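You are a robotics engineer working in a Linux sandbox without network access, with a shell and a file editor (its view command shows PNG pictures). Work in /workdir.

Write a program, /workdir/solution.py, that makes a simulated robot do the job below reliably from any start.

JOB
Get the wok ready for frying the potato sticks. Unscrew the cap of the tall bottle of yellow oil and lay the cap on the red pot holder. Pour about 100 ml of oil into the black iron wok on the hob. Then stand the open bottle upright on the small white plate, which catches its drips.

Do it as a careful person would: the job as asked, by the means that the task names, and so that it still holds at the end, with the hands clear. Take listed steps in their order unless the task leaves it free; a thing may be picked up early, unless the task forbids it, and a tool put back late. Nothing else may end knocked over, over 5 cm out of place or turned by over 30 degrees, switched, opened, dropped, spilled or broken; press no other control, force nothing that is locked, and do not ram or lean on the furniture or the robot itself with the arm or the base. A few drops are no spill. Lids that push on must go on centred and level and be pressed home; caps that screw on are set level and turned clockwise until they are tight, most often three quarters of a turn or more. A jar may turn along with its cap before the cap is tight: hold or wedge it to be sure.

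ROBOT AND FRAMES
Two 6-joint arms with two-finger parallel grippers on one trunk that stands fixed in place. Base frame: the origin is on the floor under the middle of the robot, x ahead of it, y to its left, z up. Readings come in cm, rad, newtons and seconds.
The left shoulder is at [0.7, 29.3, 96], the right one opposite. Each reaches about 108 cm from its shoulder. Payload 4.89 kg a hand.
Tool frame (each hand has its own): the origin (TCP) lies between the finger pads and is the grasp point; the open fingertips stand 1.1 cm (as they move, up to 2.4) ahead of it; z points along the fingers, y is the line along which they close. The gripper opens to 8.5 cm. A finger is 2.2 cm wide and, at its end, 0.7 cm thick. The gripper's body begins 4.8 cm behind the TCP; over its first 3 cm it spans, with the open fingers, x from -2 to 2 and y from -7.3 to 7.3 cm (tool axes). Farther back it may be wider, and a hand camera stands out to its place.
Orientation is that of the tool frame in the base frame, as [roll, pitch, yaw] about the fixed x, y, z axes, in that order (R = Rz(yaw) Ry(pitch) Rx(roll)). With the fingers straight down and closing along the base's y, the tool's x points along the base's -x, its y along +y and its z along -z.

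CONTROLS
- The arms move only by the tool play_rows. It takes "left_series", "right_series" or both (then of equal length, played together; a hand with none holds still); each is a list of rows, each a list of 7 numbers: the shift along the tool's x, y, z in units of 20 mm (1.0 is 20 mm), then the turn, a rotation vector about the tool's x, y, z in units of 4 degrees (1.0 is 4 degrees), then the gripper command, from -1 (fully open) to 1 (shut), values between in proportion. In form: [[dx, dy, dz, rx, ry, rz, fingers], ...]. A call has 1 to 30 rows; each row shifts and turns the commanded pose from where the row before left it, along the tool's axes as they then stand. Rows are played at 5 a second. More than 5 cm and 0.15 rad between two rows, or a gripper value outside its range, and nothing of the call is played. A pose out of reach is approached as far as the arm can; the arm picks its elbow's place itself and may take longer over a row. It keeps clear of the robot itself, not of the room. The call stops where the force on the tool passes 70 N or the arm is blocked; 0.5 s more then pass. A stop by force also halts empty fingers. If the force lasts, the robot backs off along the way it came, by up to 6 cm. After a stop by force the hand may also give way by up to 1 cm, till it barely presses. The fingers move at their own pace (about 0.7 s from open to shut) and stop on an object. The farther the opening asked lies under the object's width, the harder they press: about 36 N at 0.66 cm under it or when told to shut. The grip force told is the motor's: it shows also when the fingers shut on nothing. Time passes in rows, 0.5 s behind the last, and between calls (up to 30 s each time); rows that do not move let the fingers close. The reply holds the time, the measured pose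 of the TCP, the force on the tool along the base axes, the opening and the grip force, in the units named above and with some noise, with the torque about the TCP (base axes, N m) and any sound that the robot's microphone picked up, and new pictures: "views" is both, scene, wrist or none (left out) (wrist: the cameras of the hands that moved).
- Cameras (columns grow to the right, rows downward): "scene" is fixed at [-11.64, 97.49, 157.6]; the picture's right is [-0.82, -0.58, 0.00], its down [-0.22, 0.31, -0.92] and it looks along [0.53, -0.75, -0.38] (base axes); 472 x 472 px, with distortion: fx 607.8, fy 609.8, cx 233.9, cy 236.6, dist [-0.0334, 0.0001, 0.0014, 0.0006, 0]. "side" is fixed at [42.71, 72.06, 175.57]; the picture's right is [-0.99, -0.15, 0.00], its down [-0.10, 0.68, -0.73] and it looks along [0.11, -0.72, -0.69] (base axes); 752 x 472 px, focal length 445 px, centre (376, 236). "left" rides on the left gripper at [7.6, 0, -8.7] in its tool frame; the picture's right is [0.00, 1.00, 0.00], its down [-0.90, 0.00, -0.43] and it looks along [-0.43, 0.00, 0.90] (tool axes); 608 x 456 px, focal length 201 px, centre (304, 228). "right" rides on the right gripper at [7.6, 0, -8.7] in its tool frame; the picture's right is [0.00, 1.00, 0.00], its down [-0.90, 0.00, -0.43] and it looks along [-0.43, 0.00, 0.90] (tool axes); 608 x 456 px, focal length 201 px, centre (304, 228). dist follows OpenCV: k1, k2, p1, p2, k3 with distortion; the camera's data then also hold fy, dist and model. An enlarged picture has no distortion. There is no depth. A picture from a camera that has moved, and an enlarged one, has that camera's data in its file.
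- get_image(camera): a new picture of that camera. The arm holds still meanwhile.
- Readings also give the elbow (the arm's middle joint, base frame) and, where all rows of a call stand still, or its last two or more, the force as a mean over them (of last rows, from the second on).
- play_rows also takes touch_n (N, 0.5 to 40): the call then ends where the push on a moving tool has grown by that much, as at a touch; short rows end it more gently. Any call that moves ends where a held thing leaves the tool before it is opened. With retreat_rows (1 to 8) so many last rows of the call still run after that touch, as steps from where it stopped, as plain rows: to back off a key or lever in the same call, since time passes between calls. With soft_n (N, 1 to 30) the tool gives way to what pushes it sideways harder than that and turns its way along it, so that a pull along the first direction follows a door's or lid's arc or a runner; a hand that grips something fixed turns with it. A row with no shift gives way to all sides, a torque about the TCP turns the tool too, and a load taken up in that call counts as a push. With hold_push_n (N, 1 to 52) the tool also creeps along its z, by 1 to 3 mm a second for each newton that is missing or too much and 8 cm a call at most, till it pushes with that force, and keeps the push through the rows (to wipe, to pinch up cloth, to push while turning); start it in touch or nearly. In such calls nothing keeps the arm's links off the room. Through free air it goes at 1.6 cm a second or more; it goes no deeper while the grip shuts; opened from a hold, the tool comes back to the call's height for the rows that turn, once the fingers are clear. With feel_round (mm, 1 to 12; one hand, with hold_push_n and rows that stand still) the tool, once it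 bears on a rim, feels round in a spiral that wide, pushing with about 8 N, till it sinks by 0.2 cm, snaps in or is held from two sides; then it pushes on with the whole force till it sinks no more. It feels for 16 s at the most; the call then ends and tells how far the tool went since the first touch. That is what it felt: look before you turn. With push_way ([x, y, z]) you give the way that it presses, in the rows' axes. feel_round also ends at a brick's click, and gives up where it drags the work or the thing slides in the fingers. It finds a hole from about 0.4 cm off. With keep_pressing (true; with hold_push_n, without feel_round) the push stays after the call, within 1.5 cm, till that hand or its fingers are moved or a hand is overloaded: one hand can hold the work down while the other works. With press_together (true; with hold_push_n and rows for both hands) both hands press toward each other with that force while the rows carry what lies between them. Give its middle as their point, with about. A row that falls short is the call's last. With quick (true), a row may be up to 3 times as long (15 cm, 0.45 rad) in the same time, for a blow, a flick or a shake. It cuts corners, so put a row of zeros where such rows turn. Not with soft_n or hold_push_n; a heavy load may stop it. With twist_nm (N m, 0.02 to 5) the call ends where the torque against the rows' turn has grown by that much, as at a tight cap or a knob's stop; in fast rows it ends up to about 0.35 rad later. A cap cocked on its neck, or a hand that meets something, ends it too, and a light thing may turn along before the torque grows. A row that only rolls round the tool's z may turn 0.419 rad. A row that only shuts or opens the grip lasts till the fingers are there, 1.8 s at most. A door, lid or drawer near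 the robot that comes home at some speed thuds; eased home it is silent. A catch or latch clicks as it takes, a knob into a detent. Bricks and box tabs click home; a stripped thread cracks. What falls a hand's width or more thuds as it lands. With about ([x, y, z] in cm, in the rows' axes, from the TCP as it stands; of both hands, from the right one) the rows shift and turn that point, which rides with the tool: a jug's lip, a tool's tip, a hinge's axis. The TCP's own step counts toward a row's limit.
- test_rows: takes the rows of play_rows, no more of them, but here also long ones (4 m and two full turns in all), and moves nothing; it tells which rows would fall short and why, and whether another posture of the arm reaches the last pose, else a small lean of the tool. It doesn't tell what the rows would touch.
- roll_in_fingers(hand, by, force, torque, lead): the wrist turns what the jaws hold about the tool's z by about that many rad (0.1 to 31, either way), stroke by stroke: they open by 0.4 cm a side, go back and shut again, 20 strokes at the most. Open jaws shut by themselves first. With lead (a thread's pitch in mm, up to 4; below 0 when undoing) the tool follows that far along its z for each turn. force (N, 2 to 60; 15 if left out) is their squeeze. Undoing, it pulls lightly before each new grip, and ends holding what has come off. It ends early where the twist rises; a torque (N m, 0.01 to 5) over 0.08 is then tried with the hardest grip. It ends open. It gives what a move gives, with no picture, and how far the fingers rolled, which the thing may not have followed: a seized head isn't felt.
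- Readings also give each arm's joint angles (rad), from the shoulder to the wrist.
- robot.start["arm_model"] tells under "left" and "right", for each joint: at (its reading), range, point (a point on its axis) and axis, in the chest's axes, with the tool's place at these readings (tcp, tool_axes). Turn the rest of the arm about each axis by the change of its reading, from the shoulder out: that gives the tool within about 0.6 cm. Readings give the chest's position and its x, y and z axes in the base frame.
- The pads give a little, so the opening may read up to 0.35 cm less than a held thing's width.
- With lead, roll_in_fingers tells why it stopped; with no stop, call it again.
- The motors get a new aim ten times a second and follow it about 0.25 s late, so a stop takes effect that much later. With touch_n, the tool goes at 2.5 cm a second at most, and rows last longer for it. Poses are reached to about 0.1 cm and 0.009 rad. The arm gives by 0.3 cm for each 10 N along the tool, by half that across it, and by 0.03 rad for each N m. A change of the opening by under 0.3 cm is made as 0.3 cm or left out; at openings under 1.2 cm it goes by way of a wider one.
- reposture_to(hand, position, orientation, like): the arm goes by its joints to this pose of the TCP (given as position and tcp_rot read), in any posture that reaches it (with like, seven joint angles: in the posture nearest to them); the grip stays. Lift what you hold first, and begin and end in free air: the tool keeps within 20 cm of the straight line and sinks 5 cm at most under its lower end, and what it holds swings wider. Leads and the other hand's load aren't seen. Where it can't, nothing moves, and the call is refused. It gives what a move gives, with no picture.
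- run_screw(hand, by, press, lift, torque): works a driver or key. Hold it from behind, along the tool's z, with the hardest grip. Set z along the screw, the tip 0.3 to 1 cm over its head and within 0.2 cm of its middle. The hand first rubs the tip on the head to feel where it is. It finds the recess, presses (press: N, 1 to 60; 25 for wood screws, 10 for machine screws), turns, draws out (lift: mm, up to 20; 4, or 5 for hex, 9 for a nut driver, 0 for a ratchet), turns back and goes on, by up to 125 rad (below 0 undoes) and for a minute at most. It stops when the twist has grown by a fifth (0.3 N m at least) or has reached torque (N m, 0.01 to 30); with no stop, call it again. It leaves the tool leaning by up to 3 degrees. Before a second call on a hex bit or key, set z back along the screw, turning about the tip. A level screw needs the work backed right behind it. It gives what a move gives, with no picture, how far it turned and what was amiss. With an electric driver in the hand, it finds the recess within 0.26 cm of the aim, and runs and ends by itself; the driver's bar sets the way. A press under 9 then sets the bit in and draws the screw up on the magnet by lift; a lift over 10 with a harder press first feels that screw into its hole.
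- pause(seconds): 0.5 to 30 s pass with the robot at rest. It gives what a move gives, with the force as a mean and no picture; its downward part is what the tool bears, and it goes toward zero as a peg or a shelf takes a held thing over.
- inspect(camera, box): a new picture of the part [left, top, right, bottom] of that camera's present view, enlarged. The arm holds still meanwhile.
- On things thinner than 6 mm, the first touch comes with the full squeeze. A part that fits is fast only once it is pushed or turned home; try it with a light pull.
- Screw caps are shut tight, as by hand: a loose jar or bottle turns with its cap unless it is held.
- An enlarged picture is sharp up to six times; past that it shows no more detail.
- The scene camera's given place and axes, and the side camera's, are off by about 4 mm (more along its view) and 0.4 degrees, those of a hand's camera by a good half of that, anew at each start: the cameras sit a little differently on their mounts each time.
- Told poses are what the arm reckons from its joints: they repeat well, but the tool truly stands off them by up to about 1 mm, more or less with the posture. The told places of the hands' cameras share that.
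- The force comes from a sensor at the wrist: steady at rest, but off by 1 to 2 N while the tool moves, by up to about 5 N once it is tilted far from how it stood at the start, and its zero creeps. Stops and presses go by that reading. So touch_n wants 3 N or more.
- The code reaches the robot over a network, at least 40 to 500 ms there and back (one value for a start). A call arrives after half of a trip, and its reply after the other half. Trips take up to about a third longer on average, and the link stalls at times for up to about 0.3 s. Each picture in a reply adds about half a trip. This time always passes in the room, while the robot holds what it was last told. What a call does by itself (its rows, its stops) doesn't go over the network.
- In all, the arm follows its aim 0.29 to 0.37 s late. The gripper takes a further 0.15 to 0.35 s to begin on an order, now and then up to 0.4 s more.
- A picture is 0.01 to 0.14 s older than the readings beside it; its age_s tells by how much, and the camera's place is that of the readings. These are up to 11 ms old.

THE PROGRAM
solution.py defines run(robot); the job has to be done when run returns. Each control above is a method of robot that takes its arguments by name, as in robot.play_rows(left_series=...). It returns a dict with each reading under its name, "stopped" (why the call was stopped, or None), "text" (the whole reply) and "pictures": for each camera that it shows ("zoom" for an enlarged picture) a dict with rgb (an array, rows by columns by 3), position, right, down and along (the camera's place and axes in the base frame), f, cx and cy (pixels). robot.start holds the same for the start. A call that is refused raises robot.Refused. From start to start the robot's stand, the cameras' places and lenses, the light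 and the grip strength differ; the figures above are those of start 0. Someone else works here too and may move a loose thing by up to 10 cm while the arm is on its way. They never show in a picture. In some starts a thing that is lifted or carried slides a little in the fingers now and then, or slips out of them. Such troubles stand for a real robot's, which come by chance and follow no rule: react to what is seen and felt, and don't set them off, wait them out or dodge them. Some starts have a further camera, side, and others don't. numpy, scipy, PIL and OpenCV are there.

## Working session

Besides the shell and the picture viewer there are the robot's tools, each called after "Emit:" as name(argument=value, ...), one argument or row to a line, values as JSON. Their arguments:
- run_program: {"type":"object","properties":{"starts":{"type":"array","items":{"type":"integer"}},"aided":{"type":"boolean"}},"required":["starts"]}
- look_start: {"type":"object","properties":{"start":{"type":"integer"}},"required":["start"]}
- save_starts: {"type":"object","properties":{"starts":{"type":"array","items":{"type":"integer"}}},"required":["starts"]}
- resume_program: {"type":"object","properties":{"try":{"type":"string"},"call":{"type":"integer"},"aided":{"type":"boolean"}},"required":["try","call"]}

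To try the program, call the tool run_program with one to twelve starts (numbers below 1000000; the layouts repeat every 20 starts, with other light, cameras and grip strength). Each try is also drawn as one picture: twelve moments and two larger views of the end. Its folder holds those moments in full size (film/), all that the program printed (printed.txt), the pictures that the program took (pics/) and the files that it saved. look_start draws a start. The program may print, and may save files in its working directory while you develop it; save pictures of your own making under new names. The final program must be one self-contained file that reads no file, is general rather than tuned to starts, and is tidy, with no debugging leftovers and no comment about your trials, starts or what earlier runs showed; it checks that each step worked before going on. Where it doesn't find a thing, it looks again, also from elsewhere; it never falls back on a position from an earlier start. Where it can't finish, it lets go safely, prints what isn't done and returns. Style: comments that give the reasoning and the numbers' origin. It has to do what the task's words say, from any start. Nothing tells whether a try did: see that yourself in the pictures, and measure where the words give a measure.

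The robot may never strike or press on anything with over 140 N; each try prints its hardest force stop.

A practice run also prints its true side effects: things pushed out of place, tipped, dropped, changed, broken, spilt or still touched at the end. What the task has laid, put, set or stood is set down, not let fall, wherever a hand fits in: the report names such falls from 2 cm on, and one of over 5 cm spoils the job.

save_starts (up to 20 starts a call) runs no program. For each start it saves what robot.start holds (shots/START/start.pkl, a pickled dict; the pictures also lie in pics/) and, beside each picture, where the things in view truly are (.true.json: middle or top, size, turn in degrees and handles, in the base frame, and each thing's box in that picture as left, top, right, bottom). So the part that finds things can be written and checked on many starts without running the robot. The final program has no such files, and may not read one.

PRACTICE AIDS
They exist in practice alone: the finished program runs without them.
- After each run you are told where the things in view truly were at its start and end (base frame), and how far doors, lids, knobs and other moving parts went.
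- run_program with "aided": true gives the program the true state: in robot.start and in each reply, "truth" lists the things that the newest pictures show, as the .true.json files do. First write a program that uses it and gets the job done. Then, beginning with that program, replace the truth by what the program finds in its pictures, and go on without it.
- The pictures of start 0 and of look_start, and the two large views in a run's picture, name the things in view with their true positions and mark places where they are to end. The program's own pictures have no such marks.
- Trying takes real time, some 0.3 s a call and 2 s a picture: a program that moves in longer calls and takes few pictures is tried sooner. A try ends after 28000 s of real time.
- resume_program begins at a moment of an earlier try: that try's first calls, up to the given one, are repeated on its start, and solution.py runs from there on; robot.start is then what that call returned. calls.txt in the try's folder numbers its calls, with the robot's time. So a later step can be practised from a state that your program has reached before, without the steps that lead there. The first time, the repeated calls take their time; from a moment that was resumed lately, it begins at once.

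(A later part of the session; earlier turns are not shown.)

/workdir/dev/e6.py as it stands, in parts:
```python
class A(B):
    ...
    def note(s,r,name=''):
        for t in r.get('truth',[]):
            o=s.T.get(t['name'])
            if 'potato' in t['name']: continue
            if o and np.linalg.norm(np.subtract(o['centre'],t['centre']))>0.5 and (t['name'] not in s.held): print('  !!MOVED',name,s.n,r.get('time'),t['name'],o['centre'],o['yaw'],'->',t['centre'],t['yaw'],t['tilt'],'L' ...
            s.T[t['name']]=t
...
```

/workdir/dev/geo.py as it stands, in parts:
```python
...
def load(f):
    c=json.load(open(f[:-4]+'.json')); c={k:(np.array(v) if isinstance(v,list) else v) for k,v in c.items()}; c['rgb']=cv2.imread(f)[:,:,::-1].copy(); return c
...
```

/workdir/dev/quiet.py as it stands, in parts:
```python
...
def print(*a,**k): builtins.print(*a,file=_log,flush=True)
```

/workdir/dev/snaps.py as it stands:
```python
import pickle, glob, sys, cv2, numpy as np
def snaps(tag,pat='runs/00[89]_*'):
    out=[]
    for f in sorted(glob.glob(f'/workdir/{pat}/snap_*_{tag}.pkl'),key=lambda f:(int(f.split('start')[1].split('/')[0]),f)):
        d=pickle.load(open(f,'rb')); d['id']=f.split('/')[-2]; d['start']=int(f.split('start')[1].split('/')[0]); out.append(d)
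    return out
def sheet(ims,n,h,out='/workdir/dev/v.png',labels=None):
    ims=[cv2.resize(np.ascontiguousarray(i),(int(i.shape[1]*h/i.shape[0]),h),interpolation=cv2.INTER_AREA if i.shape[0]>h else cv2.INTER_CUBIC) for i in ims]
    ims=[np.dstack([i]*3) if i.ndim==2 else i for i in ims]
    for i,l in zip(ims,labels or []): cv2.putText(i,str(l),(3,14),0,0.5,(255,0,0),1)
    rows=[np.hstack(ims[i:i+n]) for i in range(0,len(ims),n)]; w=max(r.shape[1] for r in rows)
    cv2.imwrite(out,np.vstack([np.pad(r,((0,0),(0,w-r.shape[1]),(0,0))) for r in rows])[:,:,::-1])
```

View /workdir/dev/v.png

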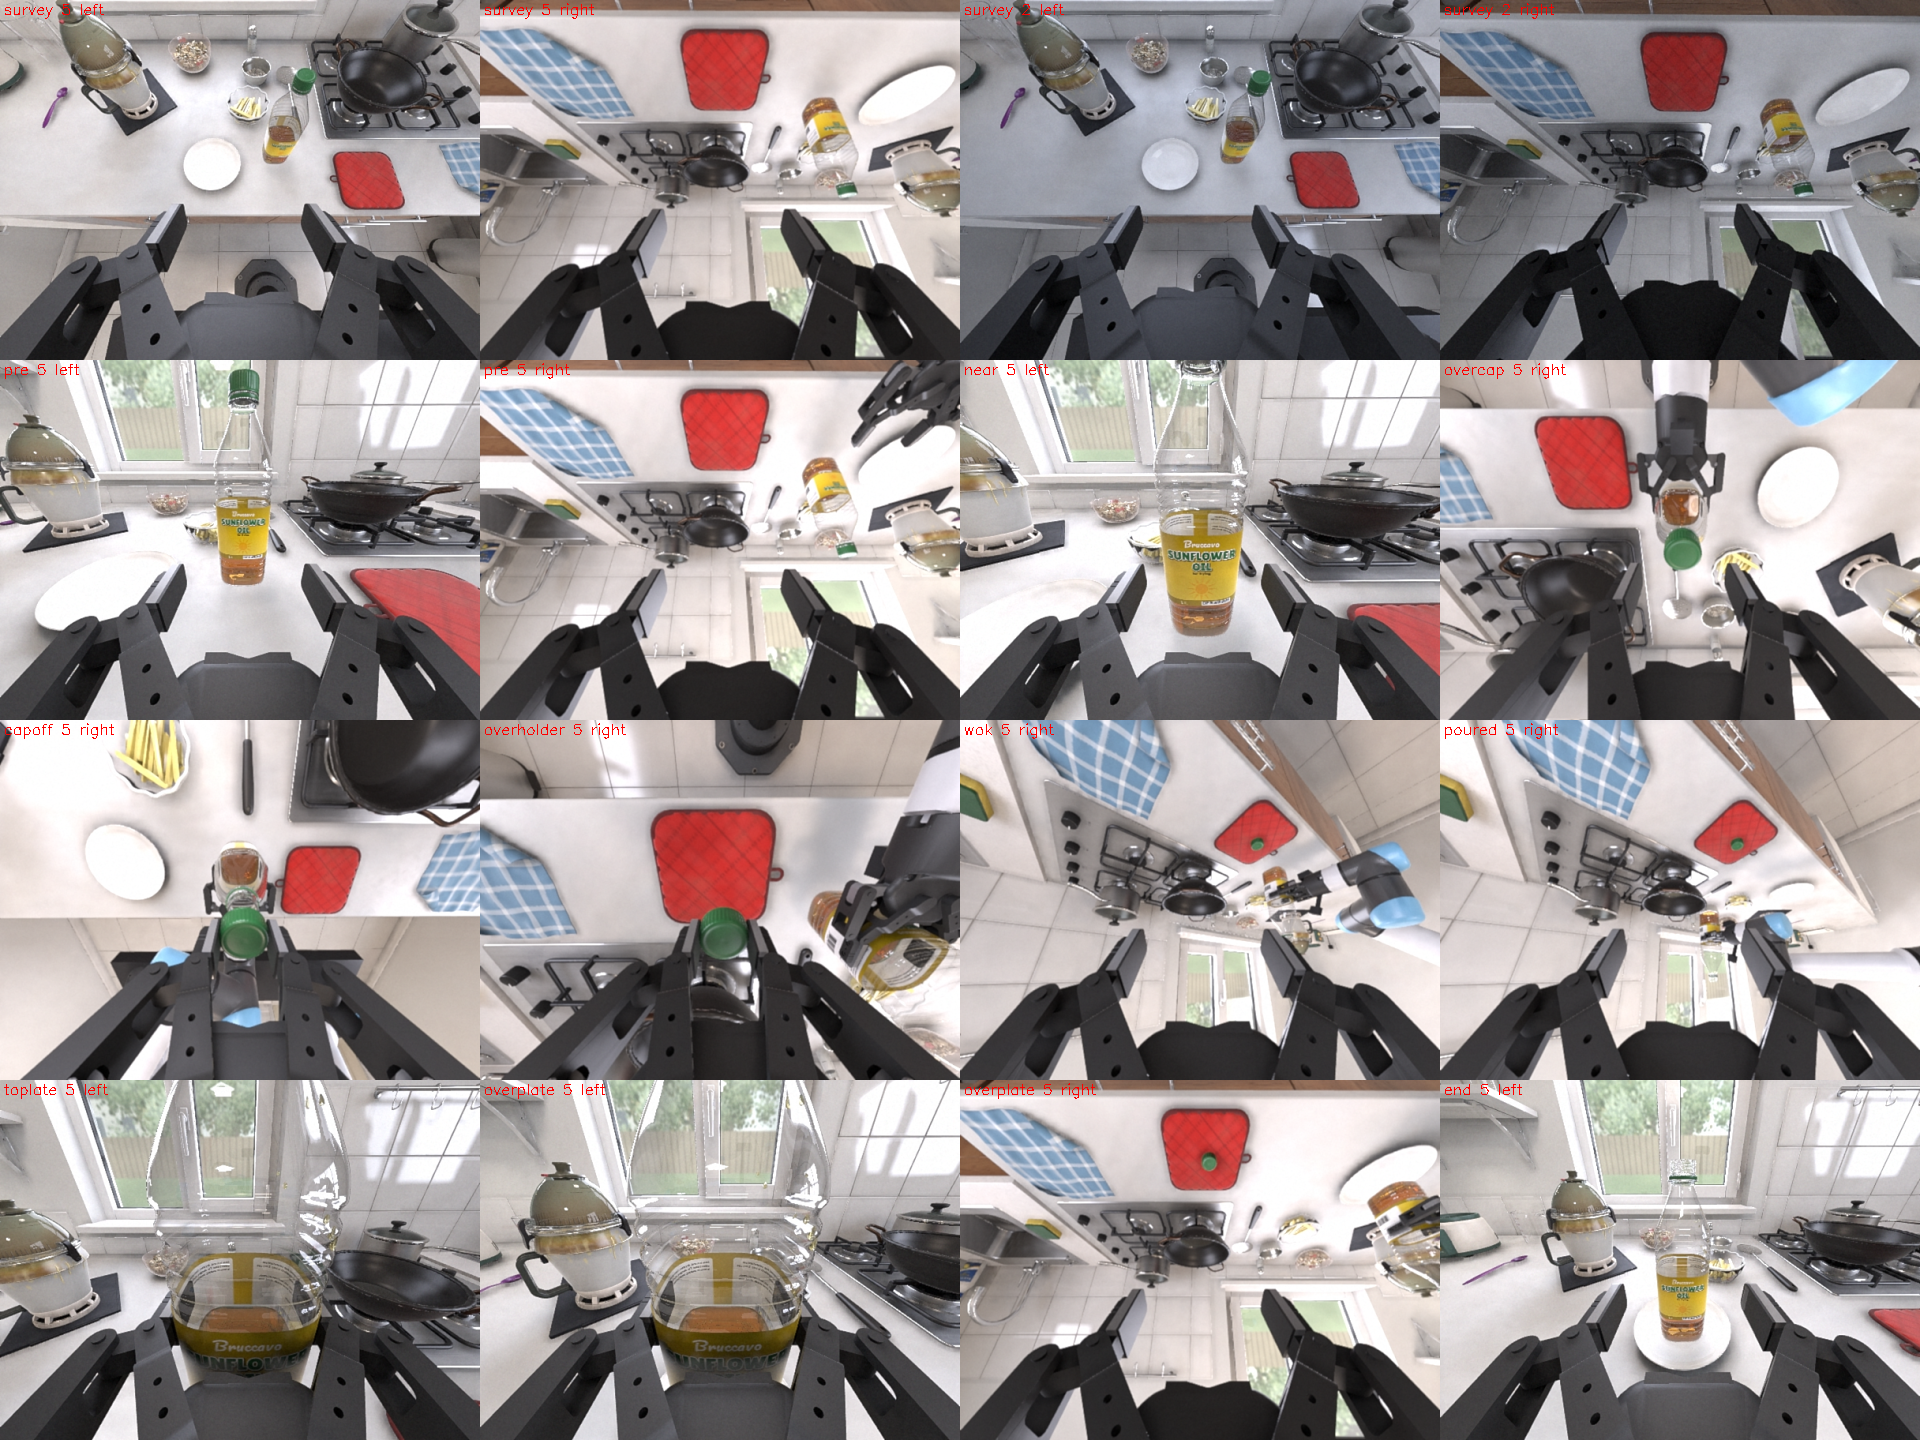

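```bash
cd /workdir; cat > dev/p_head.py <<'E'
"""Open the oil bottle, pour 100 ml into the wok and stand the bottle on the plate.

The left hand holds the bottle across its flat sides from first to last. The right hand
unscrews the cap from above, lays it on the pot holder and otherwise serves as a second eye.
Lengths are in cm, angles in degrees and places in the base frame, unless said otherwise.
"""
import itertools

import cv2
import numpy as np
from scipy import ndimage
from scipy.spatial.transform import Rotation

# Sizes of the things, measured in enlarged pictures. Heights count from each thing's foot.
BOTTLE_HALF = 3.95        # half the width across the flats
BOTTLE_SQUARENESS = 3.8   # the section is a superellipse with this exponent
LABEL_LOW, LABEL_TOP = 5.6, 13.55
MOUTH_HEIGHT = 27.3
CAP_HEIGHT = 26.7         # the middle of the cap while it is screwed on
CAP_RADIUS, CAP_TALL = 1.85, 1.8
HOLDER_THICK = 1.2
PLATE_RADIUS, PLATE_RIM, PLATE_WELL = 8.9, 1.9, 0.7
WOK_RADIUS = 12.5
WOK_RIM, WOK_HANDLES = 13.0, 15.2   # above the counter, as the wok stands on the hob

UP = np.array([0.0, 0.0, 1.0])
E
cat > dev/p_see.py <<'E'


# ------------------------------------------------------------------------------ seeing

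class View:
    """One picture with its camera, and colour measures that do not depend on the light."""

    def __init__(self, picture, fingers_from=None):
        self.camera = picture
        self.position = np.array(picture["position"], float)
        self.axes = np.array([picture[k] for k in ("right", "down", "along")], float)
        self.focal = np.array([picture["f"], picture.get("fy", picture["f"])])
        self.centre = np.array([picture["cx"], picture["cy"]]) - 0.5   # counted in array indices
        rgb = picture["rgb"].astype(np.float32)
        self.size = np.array(rgb.shape[1::-1])
        self.fingers_from = fingers_from or self.size[1]
        # Most of the kitchen is grey or white, so the median tint is the camera's cast.
        grey = rgb.mean(axis=2)
        lit = (grey > 60) & (rgb.max(axis=2) < 250)
        if lit.any():
            rgb /= np.median(rgb[lit] / grey[lit, None], axis=0)
        r, g, b = cv2.split(rgb)
        total = r + g + b + 30   # the 30 keeps the grain of dark pixels from counting as colour
        self.maps = {
            "yellow": (np.minimum(r, g) - b) / total,
            "amber": (r - g) / total,
            "green": (g - np.maximum(r, b)) / total,
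            "red": (r - np.maximum(g, b)) / total,
            "light": np.log((grey + 10) / (np.percentile(grey, 80) + 10)).astype(np.float32),
        }

    def project(self, points):
        local = (np.asarray(points, float) - self.position) @ self.axes.T
        xy = local[..., :2] / np.maximum(local[..., 2:], 1e-3)
        if "dist" in self.camera:   # only k1 amounts to a pixel; the bound stops it folding over
            r2 = np.minimum((xy ** 2).sum(axis=-1, keepdims=True), 2.0)
            xy = xy * (1 + self.camera["dist"][0] * r2)
        return self.centre + self.focal * xy

    def ray(self, pixel):
        xy = (np.asarray(pixel, float) - self.centre) / self.focal
        if "dist" in self.camera:
            xy = xy / (1 + self.camera["dist"][0] * (xy @ xy))
        return unit(np.append(xy, 1.0) @ self.axes)

    def on_plane(self, pixel, z):
        ray = self.ray(pixel)
        return self.position + ray * (z - self.position[2]) / ray[2]

    def sample(self, name, points, clear_of_fingers=False):
        """A colour measure at these places in the room; NaN where they are out of view."""
        uv = self.project(points)
        values = ndimage.map_coordinates(self.maps[name], [uv[..., 1], uv[..., 0]],
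                                         order=1, cval=np.nan)
        if clear_of_fingers:
            values[uv[..., 1] > self.fingers_from] = np.nan
        return values

    def blobs(self, name, threshold, least=8):
        """(middle pixel, area) of each patch of that colour, the largest first."""
        mask = (cv2.GaussianBlur(self.maps[name], (0, 0), 0.8) > threshold).astype(np.uint8)
        _, _, stats, middles = cv2.connectedComponentsWithStats(mask)
        found = [(m, s[cv2.CC_STAT_AREA]) for m, s in zip(middles[1:], stats[1:])]
        return sorted((b for b in found if b[1] >= least), key=lambda b: -b[1])


def unit(vector):
    return vector / np.linalg.norm(vector)


def climb(score, start, steps, halvings=5):
    """Pattern search for the maximum of score, which rates many parameter rows at once."""
    best, steps = np.array(start, float), np.array(steps, float)
    moves = np.array(list(itertools.product(*[(0, -1, 1) if s else (0,) for s in steps])))
    for _ in range(halvings):
        for _ in range(25):
            tried = best + moves * steps
            values = score(tried)
            best = tried[values.argmax()]
            if values.argmax() == 0:
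                break
        steps /= 2
    return best, float(values.max())


def grid(middle, half, step):
    """Points [x, y] of a square grid, as an array of rows by columns by 2."""
    line = np.arange(-half, half + step / 2, step)
    return np.stack(np.meshgrid(line, line, indexing="ij"), axis=-1) + np.asarray(middle)[:2]


def circles(middles, radius, z, count=48):
    """Points on a level circle round each of the middles."""
    angle = np.linspace(0, 2 * np.pi, count, endpoint=False)
    xy = middles[..., None, :2] + radius * np.stack([np.cos(angle), np.sin(angle)], axis=-1)
    return np.concatenate([xy, np.full_like(xy[..., :1], z)], axis=-1)


def bottle_outline(poses, half=BOTTLE_HALF, count=72):
    """The bottle's section at its foot for each pose [x, y, z, yaw], with outward normals."""
    angle = np.linspace(0, 2 * np.pi, count, endpoint=False)
    way = np.cos(angle) + 1j * np.sin(angle)
    n = BOTTLE_SQUARENESS
    edge = half * way / (abs(way.real) ** n + abs(way.imag) ** n) ** (1 / n)
    normal = np.sign(way.real) * abs(way.real) ** (n - 1) \
        + 1j * np.sign(way.imag) * abs(way.imag) ** (n - 1)
    turn = np.exp(1j * np.radians(poses[:, 3:]))
    edge, normal = edge * turn, normal / abs(normal) * turn
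    flat = np.zeros(edge.shape)
    return (poses[:, None, :3] + np.stack([edge.real, edge.imag, flat], axis=-1),
            np.stack([normal.real, normal.imag, flat], axis=-1))


def edge_contrast(view, name, edge, outward, pixels):
    """How much a colour drops across each point of an edge curve, going outward.

    The step is taken square to the curve as it appears in the picture, so that the
    parts of the curve that are seen end-on count as much as the others.
    """
    uv = view.project(edge)
    along = np.gradient(uv, axis=-2)
    across = along[..., ::-1] * [1, -1] / (np.linalg.norm(along, axis=-1, keepdims=True) + 1e-9)
    side = np.sign(((view.project(edge + 0.05 * outward) - uv) * across).sum(-1, keepdims=True))
    inside, outside = (
        ndimage.map_coordinates(view.maps[name], [p[..., 1], p[..., 0]], order=1, cval=np.nan)
        for p in (uv - side * across * pixels, uv + side * across * pixels))
    return np.nan_to_num(inside - outside)


def label_score(views, poses, reach, held=False):
    """Yellow contrast along the label's outline, taken reach cm to either side of it.

    The top edge shows all round, through the clear plastic. The lower edge and the two
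    flanks are left out for a bottle in the hand, where the fingers hide them.
    """
    foot, normal = bottle_outline(poses)
    total = 0.0
    for view in views:
        distance = np.linalg.norm(poses[:, :3].mean(axis=0) + LABEL_TOP * UP - view.position)
        pixels = max(1.0, reach * view.focal[0] / distance)
        parts = [edge_contrast(view, "yellow", foot + LABEL_TOP * UP, UP, pixels)]
        if not held:
            sight = view.position - foot
            facing = (normal * sight).sum(axis=-1) > 0
            parts.append(facing * edge_contrast(view, "yellow", foot + LABEL_LOW * UP, -UP, pixels))
            ahead = poses[:, None, :2] - view.position[:2]
            bearing = np.angle((sight[..., 0] + 1j * sight[..., 1])
                               / -(ahead[..., 0] + 1j * ahead[..., 1]))
            heights = np.linspace(LABEL_LOW + 0.5, LABEL_TOP - 0.5, 24)[:, None] * UP
            for flank in (bearing.argmin(axis=1), bearing.argmax(axis=1)):
                pick = np.arange(len(poses)), flank, None
                parts.append(edge_contrast(view, "yellow", foot[pick] + heights, normal[pick], pixels))
        total = total + np.concatenate(parts, axis=1).mean(axis=1)
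    return total / len(views)


def fit_bottle(views, pose, free_height=True):
    """Refine a standing bottle's pose [x, y, z of the foot, yaw]; also gives the score."""
    rise = 1.0 if free_height else 0.0
    starts = np.array([[*pose[:3], yaw] for yaw in (-30, 0, 30)])
    fits = [climb(lambda p: label_score(views, p, 0.6), s, [0.8, 0.8, 0.6 * rise, 10], 2)
            for s in starts]
    pose, score = max(fits, key=lambda fit: fit[1])
    pose, _ = climb(lambda p: label_score(views, p, 0.15), pose, [0.2, 0.2, 0.2 * rise, 4])
    pose[3] = (pose[3] + 45) % 90 - 45   # any pair of flats will do
    return pose, score


def crossing(view_a, pixel_a, view_b, pixel_b):
    """The point nearest to two lines of sight, and by how much they miss each other."""
    a, b = view_a.ray(pixel_a), view_b.ray(pixel_b)
    (s, t), *_ = np.linalg.lstsq(np.stack([a, -b], axis=1), view_b.position - view_a.position,
                                 rcond=None)
    p, q = view_a.position + s * a, view_b.position + t * b
    return (p + q) / 2, np.linalg.norm(p - q) if min(s, t) > 5 else np.inf


def blob_radius(view, area, point):
    """The radius of a ball at that point that would cover so many pixels."""
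    offset = point - view.position
    depth = offset @ view.axes[2]
    return np.sqrt(area / np.pi * abs(depth) / np.linalg.norm(offset)) * abs(depth) / view.focal[0]


def find_caps(views):
    """Places where two views agree on a green thing as large as the cap."""
    seen = [(view, view.blobs("green", GREEN)[:12]) for view in views]
    caps = []
    for (view_a, blobs_a), (view_b, blobs_b) in itertools.combinations(seen, 2):
        for (pixel_a, area_a), (pixel_b, area_b) in itertools.product(blobs_a, blobs_b):
            point, miss = crossing(view_a, pixel_a, view_b, pixel_b)
            if miss > 1.8:
                continue
            radii = blob_radius(view_a, area_a, point), blob_radius(view_b, area_b, point)
            if 1.0 < min(radii) and max(radii) < 2.7 \
                    and all(np.linalg.norm(point - c) > 2 for c in caps):
                caps.append(point)
    return caps


def find_capped_bottle(views):
    """The pose of the bottle that has the yellow label under a green cap, or None."""
    fits = [fit_bottle(views[:2], cap - CAP_HEIGHT * UP) for cap in find_caps(views)]
    pose, score = max(fits, key=lambda fit: fit[1], default=(None, 0))
    return pose if score > LABEL_SEEN else None


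def find_bottle_near(views, pose, half):
    """The pose of the bottle, capped or not, standing within half cm of a former pose."""
    xy = grid(pose, half, 0.8).reshape(-1, 2)
    poses = np.column_stack([xy, np.tile(pose[2:], (len(xy), 1))])
    rough = poses[label_score(views, poses, 0.8).argmax()]
    pose, score = fit_bottle(views, rough)
    return pose if score > LABEL_SEEN else None


def find_holder(views, counter):
    """The middle of the largest circle that fits on the red pot holder, or None."""
    z, step = counter + HOLDER_THICK, 0.4
    xy = grid(WORK_MIDDLE, WORK_HALF, step)
    points = np.concatenate([xy, np.full_like(xy[..., :1], z)], axis=-1)
    red = np.any([view.sample("red", points) > RED for view in views], axis=0)
    room = ndimage.distance_transform_edt(ndimage.binary_fill_holes(red)) * step
    if room.max() < 5:   # the holder is 18 cm square; no other red thing is a third of that
        return None
    middle = np.unravel_index(room.argmax(), room.shape)
    patches, _ = ndimage.label(room > room.max() - step)
    return points[patches == patches[middle]].mean(axis=0)


def search_disc(score, near, half):
    """The best place [x, y] for score, from a 1 cm grid and then finer, with its rating."""
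    xy = grid(near, half, 1.0).reshape(-1, 2)
    return climb(score, xy[score(xy).argmax()], [0.5, 0.5], 3)


def find_plate(views, counter, near=None, half=None):
    """The middle of the plate's well, or None.

    White on a near-white counter, the plate shows by the shadow under its rim: a ring of
    its radius that is brighter inside than outside, with nothing dark in the middle.
    """
    z = counter + PLATE_RIM

    def rim(xy, reach):
        steps = [view.sample("light", circles(xy, PLATE_RADIUS - reach, z), True)
                 - view.sample("light", circles(xy, PLATE_RADIUS + reach, z), True)
                 for view in views]
        return np.nan_to_num(steps)

    def score(xy):
        inside = [view.sample("light", circles(xy, PLATE_RADIUS - 1.5, z), True) for view in views]
        white = np.nan_to_num(inside, nan=-9) > -0.15
        return (white * np.tanh(rim(xy, 0.8) / 0.04)).mean(axis=2).max(axis=0)

    xy, rating = search_disc(score, WORK_MIDDLE if near is None else near, half or WORK_HALF)
    xy, _ = climb(lambda p: np.tanh(rim(p, 0.3) / 0.3).sum(axis=(0, 2)), xy, [0.3, 0.3], 3)
    return (np.append(xy, counter + PLATE_WELL) if rating > PLATE_SEEN else None), rating


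def find_wok(views, counter, near=None, half=None):
    """The middle of the wok's rim, or None: a dark disc of its size with lighter surroundings."""
    z = counter + WOK_RIM

    def dark(view, xy, radius):
        light = view.sample("light", circles(xy, radius, z, 36), True)
        return np.nan_to_num(np.clip((-0.45 - light) / 0.5, 0, 1))

    def score(xy):
        total = 0.0
        for view in views:
            inside = np.mean([dark(view, xy, r) for r in (5, 9, WOK_RADIUS - 1)], axis=(0, 2))
            total = total + inside - 0.7 * dark(view, xy, WOK_RADIUS + 1.5).mean(axis=1)
        return total / len(views)

    xy, rating = search_disc(score, WORK_MIDDLE if near is None else near, half or WORK_HALF)
    return (np.append(xy, z) if rating > WOK_SEEN else None), rating
E
cat > dev/p_const.py <<'E'
WORK_MIDDLE, WORK_HALF = np.array([70.0, 0.0]), 55.0
GREEN, RED = 0.08, 0.2
LABEL_SEEN=0.02; PLATE_SEEN=0.3; WOK_SEEN=0.2
E
cat > dev/t1.py <<'E'
import sys,time; sys.path.insert(0,'/workdir/dev')
from snaps import *
for f in ('p_head','p_const','p_see'): exec(open(f'/workdir/dev/{f}.py').read())
np.set_printoptions(precision=2,suppress=True,linewidth=200)
def V(d,n=9): return [View(p,250 if p['name'] in('left','right') else None) for p in d['views'][:n]]
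def T(d,n): return np.array(d['truth'][n]['centre'])
def bt(d): return np.array([*T(d,'sunflower oil bottle')[:2],90,0])
if __name__=='__main__':
  for d in snaps('survey'):
    v=V(d); t=time.time(); caps=find_caps(v)
    fits=[fit_bottle(v[:2],c-CAP_HEIGHT*UP) for c in caps]; p,s=max(fits,key=lambda f:f[1])
    h=find_holder(v[:2],p[2]); pl,pr=find_plate(v[:2],p[2]); w,wr=find_wok(v[:2],p[2])
    print(d['start'],len(caps),p-bt(d),np.array(sorted(f[1] for f in fits)[::-1][:2]),'H',(h-T(d,'pot holder'))[:2],'P',(pl-T(d,'side plate'))[:2],round(pr,2),'W',(w-T(d,'iron wok'))[:2],round(wr,2),round(time.time()-t,1))
E
python3 dev/t1.py
```

```text
1 1 [ 0.1   0.37 -0.27  2.  ] [0.05] H [-0.6 -0.6] P [-0.2   0.42] 1.0 W [ 0.62 -0.62] 0.53 1.1
2 1 [ 0.71  0.02 -0.31  2.  ] [0.05] H [-0. -1.] P [0.45 0.32] 1.0 W [ 0.88 -0.62] 0.55 0.9
3 2 [ 0.23 -0.02  0.06  3.  ] [0.05 0.05] H [-0.  -1.2] P [0.12 0.07] 0.73 W [ 1.   -0.62] 0.54 1.4
4 2 [ 0.07 -0.25  0.25  2.75] [0.05 0.03] H [-0.6 -0.8] P [-0.05 -0.15] 0.99 W [ 0.25 -1.25] 0.53 1.4
5 2 [-0.18 -0.25  0.85 -2.5 ] [0.04 0.04] H [-0.6 -1. ] P [-0.32 -0.43] 0.99 W [-1.   -0.62] 0.52 1.4
6 1 [ 0.56  0.26 -0.32  6.  ] [0.05] H [ 0.2 -1. ] P [0.58 0.45] 0.77 W [ 1.12 -0.38] 0.54 1.1
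7 2 [ 0.46 -0.54  0.19  2.  ] [0.05 0.05] H [-0.4 -0.8] P [ 0.05 -0.23] 1.0 W [ 0.   -1.25] 0.53 1.3
8 1 [-0.41 -0.28  0.22  4.75] [0.05] H [-0.95 -0.95] P [-0.68 -0.4 ] 1.0 W [-0.25 -0.62] 0.56 1.1
9 1 [ 0.13 -0.16 -0.1  -1.5 ] [0.06] H [-0.33 -1.  ] P [-0.1 -0.1] 0.98 W [ 0.75 -1.12] 0.48 1.0
10 1 [ 0.01 -0.03  0.23 10.  ] [0.05] H [-0.4 -0.8] P [-0.27  0.02] 0.98 W [-0.25 -0.38] 0.52 1.0
11 1 [ 0.11 -0.24 -0.06  1.  ] [0.05] H [-0.4 -1. ] P [-0.1  0. ] 1.0 W [ 0.25 -1.12] 0.53 0.9
12 2 [-0.11 -0.07  0.13  5.5 ] [0.05 0.05] H [-0.6 -1.2] P [-0.17 -0.05] 1.0 W [-1.    0.62] 0.52 1.1
```

```bash
cd /workdir; cat >> dev/p_see.py <<'E'


def camera_side_error(view):
    """How far a hand's camera truly sits to the right of its told place.

    The fingers are mirror images of each other about the tool's middle plane, so the
    column about which their edges mirror tells where that plane is. Rows 265 to 305 show
    the open fingertips, some 10.5 cm deep.
    """
    edges = cv2.Sobel(cv2.GaussianBlur(view.maps["light"], (0, 0), 1.0), cv2.CV_32F, 1, 0)
    edges = np.tanh(edges[265:305] / 0.5)
    shifts, reach = np.arange(-14, 14.1, 0.25), np.arange(65, 125)
    rows = np.arange(len(edges))[:, None] + 0 * reach

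    def side(column):
        return ndimage.map_coordinates(edges, [rows, column + 0 * rows], order=1)

    match = [-(side(view.centre[0] + s + reach) * side(view.centre[0] + s - reach)).sum()
             for s in shifts]
    return -shifts[np.argmax(match)] * 10.5 / view.focal[0]
E
cat > dev/t2.py <<'E'
from t1 import *
import t1
R=[]
for s,p,n in zip(snaps('survey'),snaps('pre'),snaps('near')):
    sv,pv,nv=V(s),V(p),V(n); t=bt(n)
    e=[camera_side_error(v[0]) for v in (sv,pv,nv)]; er=camera_side_error(sv[1])
    for v in (sv,pv,nv): v[0].position+=e[0]*v[0].axes[0]
    a,sa=fit_bottle(pv[:1],t+[.5,.3,.3,0]); b,sb=fit_bottle(nv[:1],t+[.5,.3,.3,0]); c,sc=fit_bottle([sv[0],pv[0],nv[0]],t+[.5,.3,.3,0])
    print(s['start'],np.array(e),round(er,2),a-t,round(sa,3),b-t,round(sb,3),c-t); R.append([a-t,b-t,c-t])
print(np.mean(R,0),np.std(R,0),sep='\n')
E
cd dev; python3 t2.py
```

```text
1 [0.04 0.04 0.04] 0.01 [ 0.87  0.25 -0.3  10.75] 0.113 [ 0.15  0.01 -0.14  1.  ] 0.104 [ 0.32  0.09 -0.19  3.5 ]
2 [0.18 0.18 0.18] -0.03 [ 0.98  0.24 -0.19 12.  ] 0.114 [ 0.39  0.26 -0.12 17.5 ] 0.104 [ 0.32  0.   -0.1   0.5 ]
3 [0.13 0.13 0.13] 0.03 [ 0.94  0.26 -0.11 13.25] 0.113 [ 0.19  0.27  0.05 12.25] 0.106 [0.26 0.09 0.01 3.5 ]
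4 [0.08 0.08 0.08] 0.03 [ 0.69 -0.02 -0.23 10.5 ] 0.11 [ 0.2   0.08 -0.12 13.75] 0.099 [ 0.09 -0.19 -0.1   0.5 ]
5 [-0.34 -0.34 -0.34] -0.29 [ 0.65  0.1   0.1  12.5 ] 0.111 [-0.08  0.16  0.28 13.  ] 0.105 [0.11 0.09 0.21 8.75]
6 [0.08 0.08 0.08] -0.17 [ 0.74  0.3   0.16 13.5 ] 0.114 [0.07 0.07 0.25 3.75] 0.102 [0.34 0.14 0.24 4.75]
7 [-0.08 -0.08 -0.08] 0.18 [ 0.74  0.11 -0.3  13.  ] 0.113 [-0.11 -0.09 -0.1   0.  ] 0.104 [ 0.11 -0.05 -0.16  3.  ]
8 [-0.24 -0.24 -0.24] 0.12 [ 0.95  0.04 -0.75 12.5 ] 0.115 [ 0.28  0.01 -0.65  4.25] 0.107 [-0.   -0.12 -0.52 -1.75]
9 [-0.09 -0.1  -0.09] -0.0 [ 0.84  0.22 -0.45 13.25] 0.113 [ 0.2   0.05 -0.33  4.5 ] 0.108 [ 0.15  0.06 -0.3   4.25]
10 [0.07 0.05 0.05] 0.04 [ 0.88  0.14 -0.42 13.  ] 0.111 [ 0.15  0.03 -0.28  5.  ] 0.109 [ 0.07 -0.06 -0.25  0.5 ]
11 [-0.13 -0.13 -0.13] -0.08 [ 0.81  0.25 -0.47 11.75] 0.111 [ 0.24  0.1  -0.35  4.5 ] 0.102 [ 0.16  0.09 -0.31  3.75]
12 [-0.14 -0.16 -0.16] -0.22 [ 0.33  0.11 -0.12 11.75] 0.111 [-0.27  0.06 -0.03  8.25] 0.103 [-0.1   0.05 -0.05  8.  ]
[[ 0.78  0.17 -0.26 12.31]
 [ 0.12  0.09 -0.13  7.31]
 [ 0.15  0.01 -0.13  3.27]]
[[0.17 0.1  0.24 0.94]
 [0.18 0.1  0.25 5.32]
 [0.13 0.1  0.21 2.95]]
```

```bash
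cd /workdir/dev; cat > t3.py <<'E'
from t1 import *
import t1, geo
def sc(views,held=False,reach=0.1,p0=(60,7,90,0)):
    return climb(lambda p: t1.label_score(views,p,reach,held),p0,[.2,.2,.2,3],6)
zs=[View(geo.load(f'/workdir/runs/002_start0/pics/{n}_zoom.png')) for n in ('005','004','001')]
lv=snaps('level')[:6]; lvv=[V(d) for d in lv]
orig=t1.bottle_outline
for half in (3.9,3.95,4.0,4.05):
  for n in (3.2,3.6,4.0,4.5):
    t1.BOTTLE_SQUARENESS=n; t1.bottle_outline=lambda poses: orig(poses,half)
    r=[sc([z]) for z in zs]; l=[sc(v,True,0.06,bt(d)) for v,d in zip(lvv,lv)]
    print(half,n,*[f'{p-[60,7,90,0]} {s:.4f}' for p,s in r[:2]],'|',np.mean([p-bt(d) for (p,s),d in zip(l,lv)],0),round(np.mean([s for p,s in l]),4))
E
python3 t3.py
```

```text
3.9 3.2 [-0.88  0.23  0.91 -0.75] 0.0425 [0.03 0.39 0.98 0.28] 0.0557 | [-0.04  0.08  0.14 -0.06] 0.1042
3.9 3.6 [-0.44  0.12  0.36 -1.12] 0.0397 [ 0.14 -0.03  0.52 -1.03] 0.0559 | [-0.08  0.09  0.13 -0.5 ] 0.0956
3.9 4.0 [ 0.25  0.   -0.45  2.62] 0.0362 [ 0.21 -0.29  0.21 -0.94] 0.0519 | [-0.01  0.04  0.06 -0.03] 0.0872
3.9 4.5 [ 0.39  0.01 -0.61  1.88] 0.0359 [ 0.25 -0.45  0.02 -0.94] 0.0462 | [-0.    0.03  0.02  0.2 ] 0.0814
3.95 3.2 [-0.54  0.15  0.49 -0.75] 0.0419 [ 0.19 -0.16  0.36 -0.75] 0.0576 | [-0.05  0.03  0.08  0.33] 0.1076
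3.95 3.6 [ 0.06 -0.01 -0.23 -0.84] 0.0388 [ 0.26 -0.47  0.03 -1.31] 0.0564 | [ 0.03  0.05  0.02 -0.31] 0.0942
3.95 4.0 [ 0.56 -0.07 -0.84  2.53] 0.0376 [ 0.36 -0.82 -0.39 -1.03] 0.0516 | [-0.03  0.06  0.06 -1.19] 0.0881
3.95 4.5 [ 0.71 -0.06 -1.03  1.88] 0.0367 [ 0.38 -0.85 -0.43 -1.03] 0.0456 | [ 0.07 -0.01 -0.03 -0.17] 0.0836
4.0 3.2 [-0.23  0.09  0.1  -0.75] 0.0412 [ 0.31 -0.59 -0.12 -1.03] 0.0588 | [ 0.03  0.07  0.01 -0.62] 0.1094
4.0 3.6 [ 0.67 -0.17 -0.98 -0.38] 0.0395 [ 0.44 -1.08 -0.68 -0.84] 0.0557 | [-0.18  0.11  0.14 -0.64] 0.1052
4.0 4.0 [ 0.83 -0.14 -1.18  1.31] 0.0383 [ 0.52 -1.39 -1.06 -1.03] 0.0505 | [-0.08  0.06  0.02  0.  ] 0.093
4.0 4.5 [ 0.11  0.16 -0.32 -3.  ] 0.0290 [ 0.53 -1.31 -0.96 -1.03] 0.0449 | [-0.12  0.03  0.06 -0.11] 0.0868
4.05 3.2 [ 0.12  0.01 -0.34 -0.66] 0.0400 [ 0.47 -1.16 -0.78 -0.66] 0.0591 | [-0.04  0.08  0.03 -0.86] 0.121
4.05 3.6 [ 0.94 -0.22 -1.29  0.56] 0.0405 [ 0.58 -1.61 -1.3  -0.94] 0.0547 | [0.02 0.07 0.   0.59] 0.1013
4.05 4.0 [ 1.19 -0.24 -1.63  1.31] 0.0391 [ 0.66 -1.89 -1.62 -1.03] 0.0488 | [-0.06  0.06  0.05  0.12] 0.0922
4.05 4.5 [ 1.24 -0.17 -1.7   0.84] 0.0378 [ 0.7  -1.91 -1.64 -0.84] 0.0441 | [ 0.01 -0.06 -0.03  0.56] 0.0851
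```

```bash
cd /workdir/dev; sed -i 's/for half in (3.9,3.95,4.0,4.05)/for half in (4.0,4.04,4.08)/; s/for n in (3.2,3.6,4.0,4.5)/for n in (2.8,3.0,3.2)/' t3.py; python3 t3.py; cat > t4.py <<'E'
from t1 import *
import t1
orig=t1.bottle_outline
D=[(V(s),V(p),V(n),bt(n)) for s,p,n in zip(snaps('survey'),snaps('pre'),snaps('near'))]
for sv,pv,nv,t in D:
    e=camera_side_error(sv[0])
    for v in (sv,pv,nv): v[0].position+=e*v[0].axes[0]
for half,n,lo,hi in ((4.0,3.1,5.6,13.55),(4.03,3.1,5.6,13.55),(4.03,3.1,5.45,13.55),(4.03,3.1,5.45,13.65)):
    t1.BOTTLE_SQUARENESS=n; t1.bottle_outline=lambda poses: orig(poses,half); t1.LABEL_LOW=lo; t1.LABEL_TOP=hi
    R=[[fit_bottle(v,t+[.5,.3,.3,0])[0]-t for v in (sv[:2],pv[:1],nv[:1],[sv[0],pv[0],nv[0]])] for sv,pv,nv,t in D]
    print(half,n,lo,hi,*np.mean(R,0),'\n     sd',*np.std(R,0))
E
python3 t4.py
```

```text
4.0 2.8 [-0.72  0.19  0.71 -1.59] 0.0403 [ 0.15  0.    0.5  -1.5 ] 0.0538 | [-0.02  0.05  0.07 -0.86] 0.1009
4.0 3.0 [-0.45  0.13  0.38 -0.28] 0.0409 [ 0.21 -0.23  0.27 -0.75] 0.0576 | [-0.01  0.05  0.04 -0.45] 0.1098
4.0 3.2 [-0.23  0.09  0.1  -0.75] 0.0412 [ 0.31 -0.59 -0.12 -1.03] 0.0588 | [ 0.03  0.07  0.01 -0.62] 0.1094
4.04 2.8 [-0.44  0.13  0.35 -1.59] 0.0396 [ 0.23 -0.28  0.2  -0.56] 0.0557 | [-0.02  0.05  0.08 -2.73] 0.1023
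4.04 3.0 [-0.16  0.08  0.01  0.28] 0.0408 [ 0.34 -0.69 -0.26 -0.75] 0.0586 | [-0.02  0.08  0.04 -0.73] 0.1178
4.04 3.2 [ 0.06  0.01 -0.28 -0.75] 0.0402 [ 0.43 -1.   -0.59 -0.66] 0.0591 | [ 0.05  0.06  0.   -0.55] 0.1171
4.08 2.8 [-0.15  0.06  0.   -1.59] 0.0387 [ 0.38 -0.83 -0.41 -0.56] 0.0562 | [-0.03  0.06  0.06 -0.38] 0.1105
4.08 3.0 [ 0.15  0.   -0.36  0.28] 0.0398 [ 0.46 -1.12 -0.74 -0.66] 0.0591 | [-0.02  0.04  0.02 -0.44] 0.1223
4.08 3.2 [ 0.4  -0.07 -0.67 -0.75] 0.0395 [ 0.56 -1.47 -1.14 -0.66] 0.0586 | [ 0.02  0.05 -0.01 -0.86] 0.1215
4.0 3.1 5.6 13.55 [ 0.02 -0.06  0.09  2.4 ] [ 0.69  0.05 -0.24  7.56] [-0.16 -0.01 -0.04  3.02] [-0.03 -0.03 -0.08  1.1 ] 
     sd [0.26 0.2  0.25 2.55] [ 0.38  0.18  0.23 11.8 ] [0.22 0.11 0.23 6.32] [0.16 0.08 0.21 3.72]
4.03 3.1 5.6 13.55 [ 0.07 -0.06  0.09  3.23] [ 0.77  0.08 -0.26 10.48] [-0.06 -0.01 -0.08  2.6 ] [ 0.1  -0.02 -0.12  2.15] 
     sd [0.26 0.21 0.26 2.82] [0.24 0.12 0.23 4.41] [0.15 0.08 0.23 4.12] [0.14 0.09 0.2  2.59]
4.03 3.1 5.45 13.55 [ 0.08 -0.05  0.08  2.62] [ 0.96  0.08 -0.29  9.27] [ 0.09 -0.01 -0.11  8.25] [ 0.06 -0.06 -0.11 -0.38] 
     sd [0.26 0.19 0.28 2.37] [ 0.46  0.16  0.25 11.59] [ 0.34  0.11  0.22 14.16] [0.15 0.09 0.21 3.48]
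4.03 3.1 5.45 13.65 [ 0.08 -0.05  0.    2.4 ] [ 0.91  0.03 -0.39 10.12] [ 0.15  0.02 -0.16 11.38] [ 0.08 -0.07 -0.22 -0.83] 
     sd [0.25 0.19 0.3  2.5 ] [ 0.53  0.16  0.25 10.99] [ 0.31  0.12  0.3  14.33] [0.15 0.07 0.22 2.03]
```

```bash
cd /workdir/dev; sed -i 's/^BOTTLE_HALF = 3.95 /BOTTLE_HALF = 4.04 /; s/^BOTTLE_SQUARENESS = 3.8 /BOTTLE_SQUARENESS = 3.05/' p_head.py; cat >> p_see.py <<'E'


def fit_held_bottle(view, expected):
    """The pose of the upright bottle in the hand, from its label's top edge, and the score."""
    def score(reach):
        return lambda poses: label_score([view], poses, reach, held=True)

    slid = expected + np.arange(-5, 1.5, 0.1)[:, None] * [0, 0, 1, 0]
    pose = slid[score(0.25)(slid).argmax()]
    pose, rating = climb(score(0.2), pose, [0.2, 0.2, 0.2, 0], 2)
    pose, _ = climb(score(0.08), pose, [0.1, 0.1, 0.1, 2], 4)
    return pose, rating


def oil_level(view, pose):
    """The oil's height over the bottle's foot and the contrast of its edge.

    Looking down through the clear shoulder, the camera sees the amber surface end at the
    far wall. The mean along that wall gets over the patches where the window mirrors in it.
    """
    wall, normal = (a[0] for a in bottle_outline(pose[None], BOTTLE_HALF - 0.15, 240))
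    away = unit((pose[:3] - view.position) * [1, 1, 0])
    wall = wall[normal @ away > 0.8]
    heights = np.arange(3.0, 18.0, 0.02)
    amber = np.nan_to_num(view.sample("amber", wall + heights[:, None, None] * UP)).mean(axis=1)
    # Broad smoothing picks the oil's edge from among the ribs' glints; fine smoothing places it.
    broad = -ndimage.gaussian_filter1d(amber, 15, order=1) * 15 * np.sqrt(2 * np.pi)
    fine = -ndimage.gaussian_filter1d(amber, 6, order=1)
    close = abs(heights - heights[broad.argmax()]) < 0.3
    return float(heights[close][fine[close].argmax()]), float(broad.max())
E
cat > t5.py <<'E'
from t1 import *
for a,b,c in zip(snaps('level'),snaps('level0'),snaps('level1')):
    out=[]
    for d in (a,b,c):
        v=V(d)[0]; P=np.array(d['r']['left_position']); pose,s=fit_held_bottle(v,np.array([*P[:2],P[2]-11.5,0]))
        t=T(d,'sunflower oil bottle')-[0,0,13.65]; h,q=oil_level(v,pose)
        out.append(f'{pose-[*t,0]} {s:.2f} L {h:.2f} {q:.3f}')
    print(a['start'],*out,sep=' | ')
E
python3 t5.py
```

```text
1 | [ 0.15  0.02 -0.22  0.25] 0.16 L 10.06 0.074 | [ 0.17  0.07 -0.22  0.5 ] 0.14 L 10.04 0.078 | [ 0.15  0.07 -0.22  2.25] 0.13 L 8.94 0.075
2 | [ 0.04  0.29 -0.18 -0.25] 0.15 L 11.80 0.075 | [ 0.06  0.26 -0.11  0.25] 0.11 L 11.80 0.111 | [ 0.07  0.29 -0.11 -0.25] 0.11 L 10.26 0.058
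3 | [ 0.02  0.25  0.06 -1.  ] 0.17 L 10.70 0.071 | [-0.07  0.3   0.04 -2.  ] 0.14 L 10.72 0.081 | [ 0.04  0.25 -0.02 -1.5 ] 0.13 L 7.80 0.071
4 | [-0.07  0.08 -0.16 -2.25] 0.13 L 9.96 0.079 | [-0.06  0.07 -0.16 -2.75] 0.14 L 9.96 0.082 | [-0.02 -0.06 -0.16  0.75] 0.13 L 7.54 0.072
5 | [-0.3  -0.32  0.21  1.  ] 0.15 L 9.44 0.086 | [-0.22 -0.33  0.22  1.5 ] 0.13 L 9.46 0.089 | [-0.21 -0.38  0.25  0.  ] 0.13 L 7.78 0.080
6 | [-0.17  0.16  0.23 -3.25] 0.15 L 11.38 0.067 | [-0.12  0.18  0.21 -2.5 ] 0.14 L 11.38 0.078 | [-0.1   0.21  0.23 -2.75] 0.12 L 8.78 0.064
7 | [-0.1  -0.06 -0.17 -2.5 ] 0.14 L 10.32 0.077 | [-0.03 -0.18 -0.22 -1.5 ] 0.14 L 10.34 0.080 | [ 0.   -0.2  -0.16 -4.75] 0.07 L 7.86 0.054
8 | [-0.02 -0.23 -0.56  0.5 ] 0.13 L 9.18 0.084 | [ 0.04 -0.24 -0.62  0.75] 0.13 L 9.08 0.083 | [ 0.11 -0.29 -0.58  1.  ] 0.13 L 7.32 0.066
9 | [-0.05 -0.05 -0.29 -1.75] 0.15 L 10.46 0.080 | [ 0.47 -0.21 -0.5  -0.25] 0.04 L 10.46 0.066 | [ 0.92 -0.05 -0.83 -0.75] 0.05 L 7.32 0.054
10 | [ 0.01  0.   -0.31  1.25] 0.14 L 9.94 0.078 | [ 0.05 -0.05 -0.27 -0.25] 0.13 L 9.94 0.085 | [-0.03 -0.01 -0.21  1.25] 0.13 L 7.26 0.080
11 | [-0.21 -0.07 -0.24 -1.25] 0.13 L 10.86 0.059 | [-0.1 -0.1 -0.2  0. ] 0.11 L 10.86 0.063 | [-0.14 -0.06 -0.19 -1.  ] 0.11 L 9.26 0.076
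12 | [-0.66 -0.13  0.06 -2.  ] 0.11 L 10.62 0.067 | [-0.48 -0.16 -0.03  1.  ] 0.08 L 10.66 0.067 | [-0.21 -0.13 -0.08  0.5 ] 0.07 L 8.72 0.084
```

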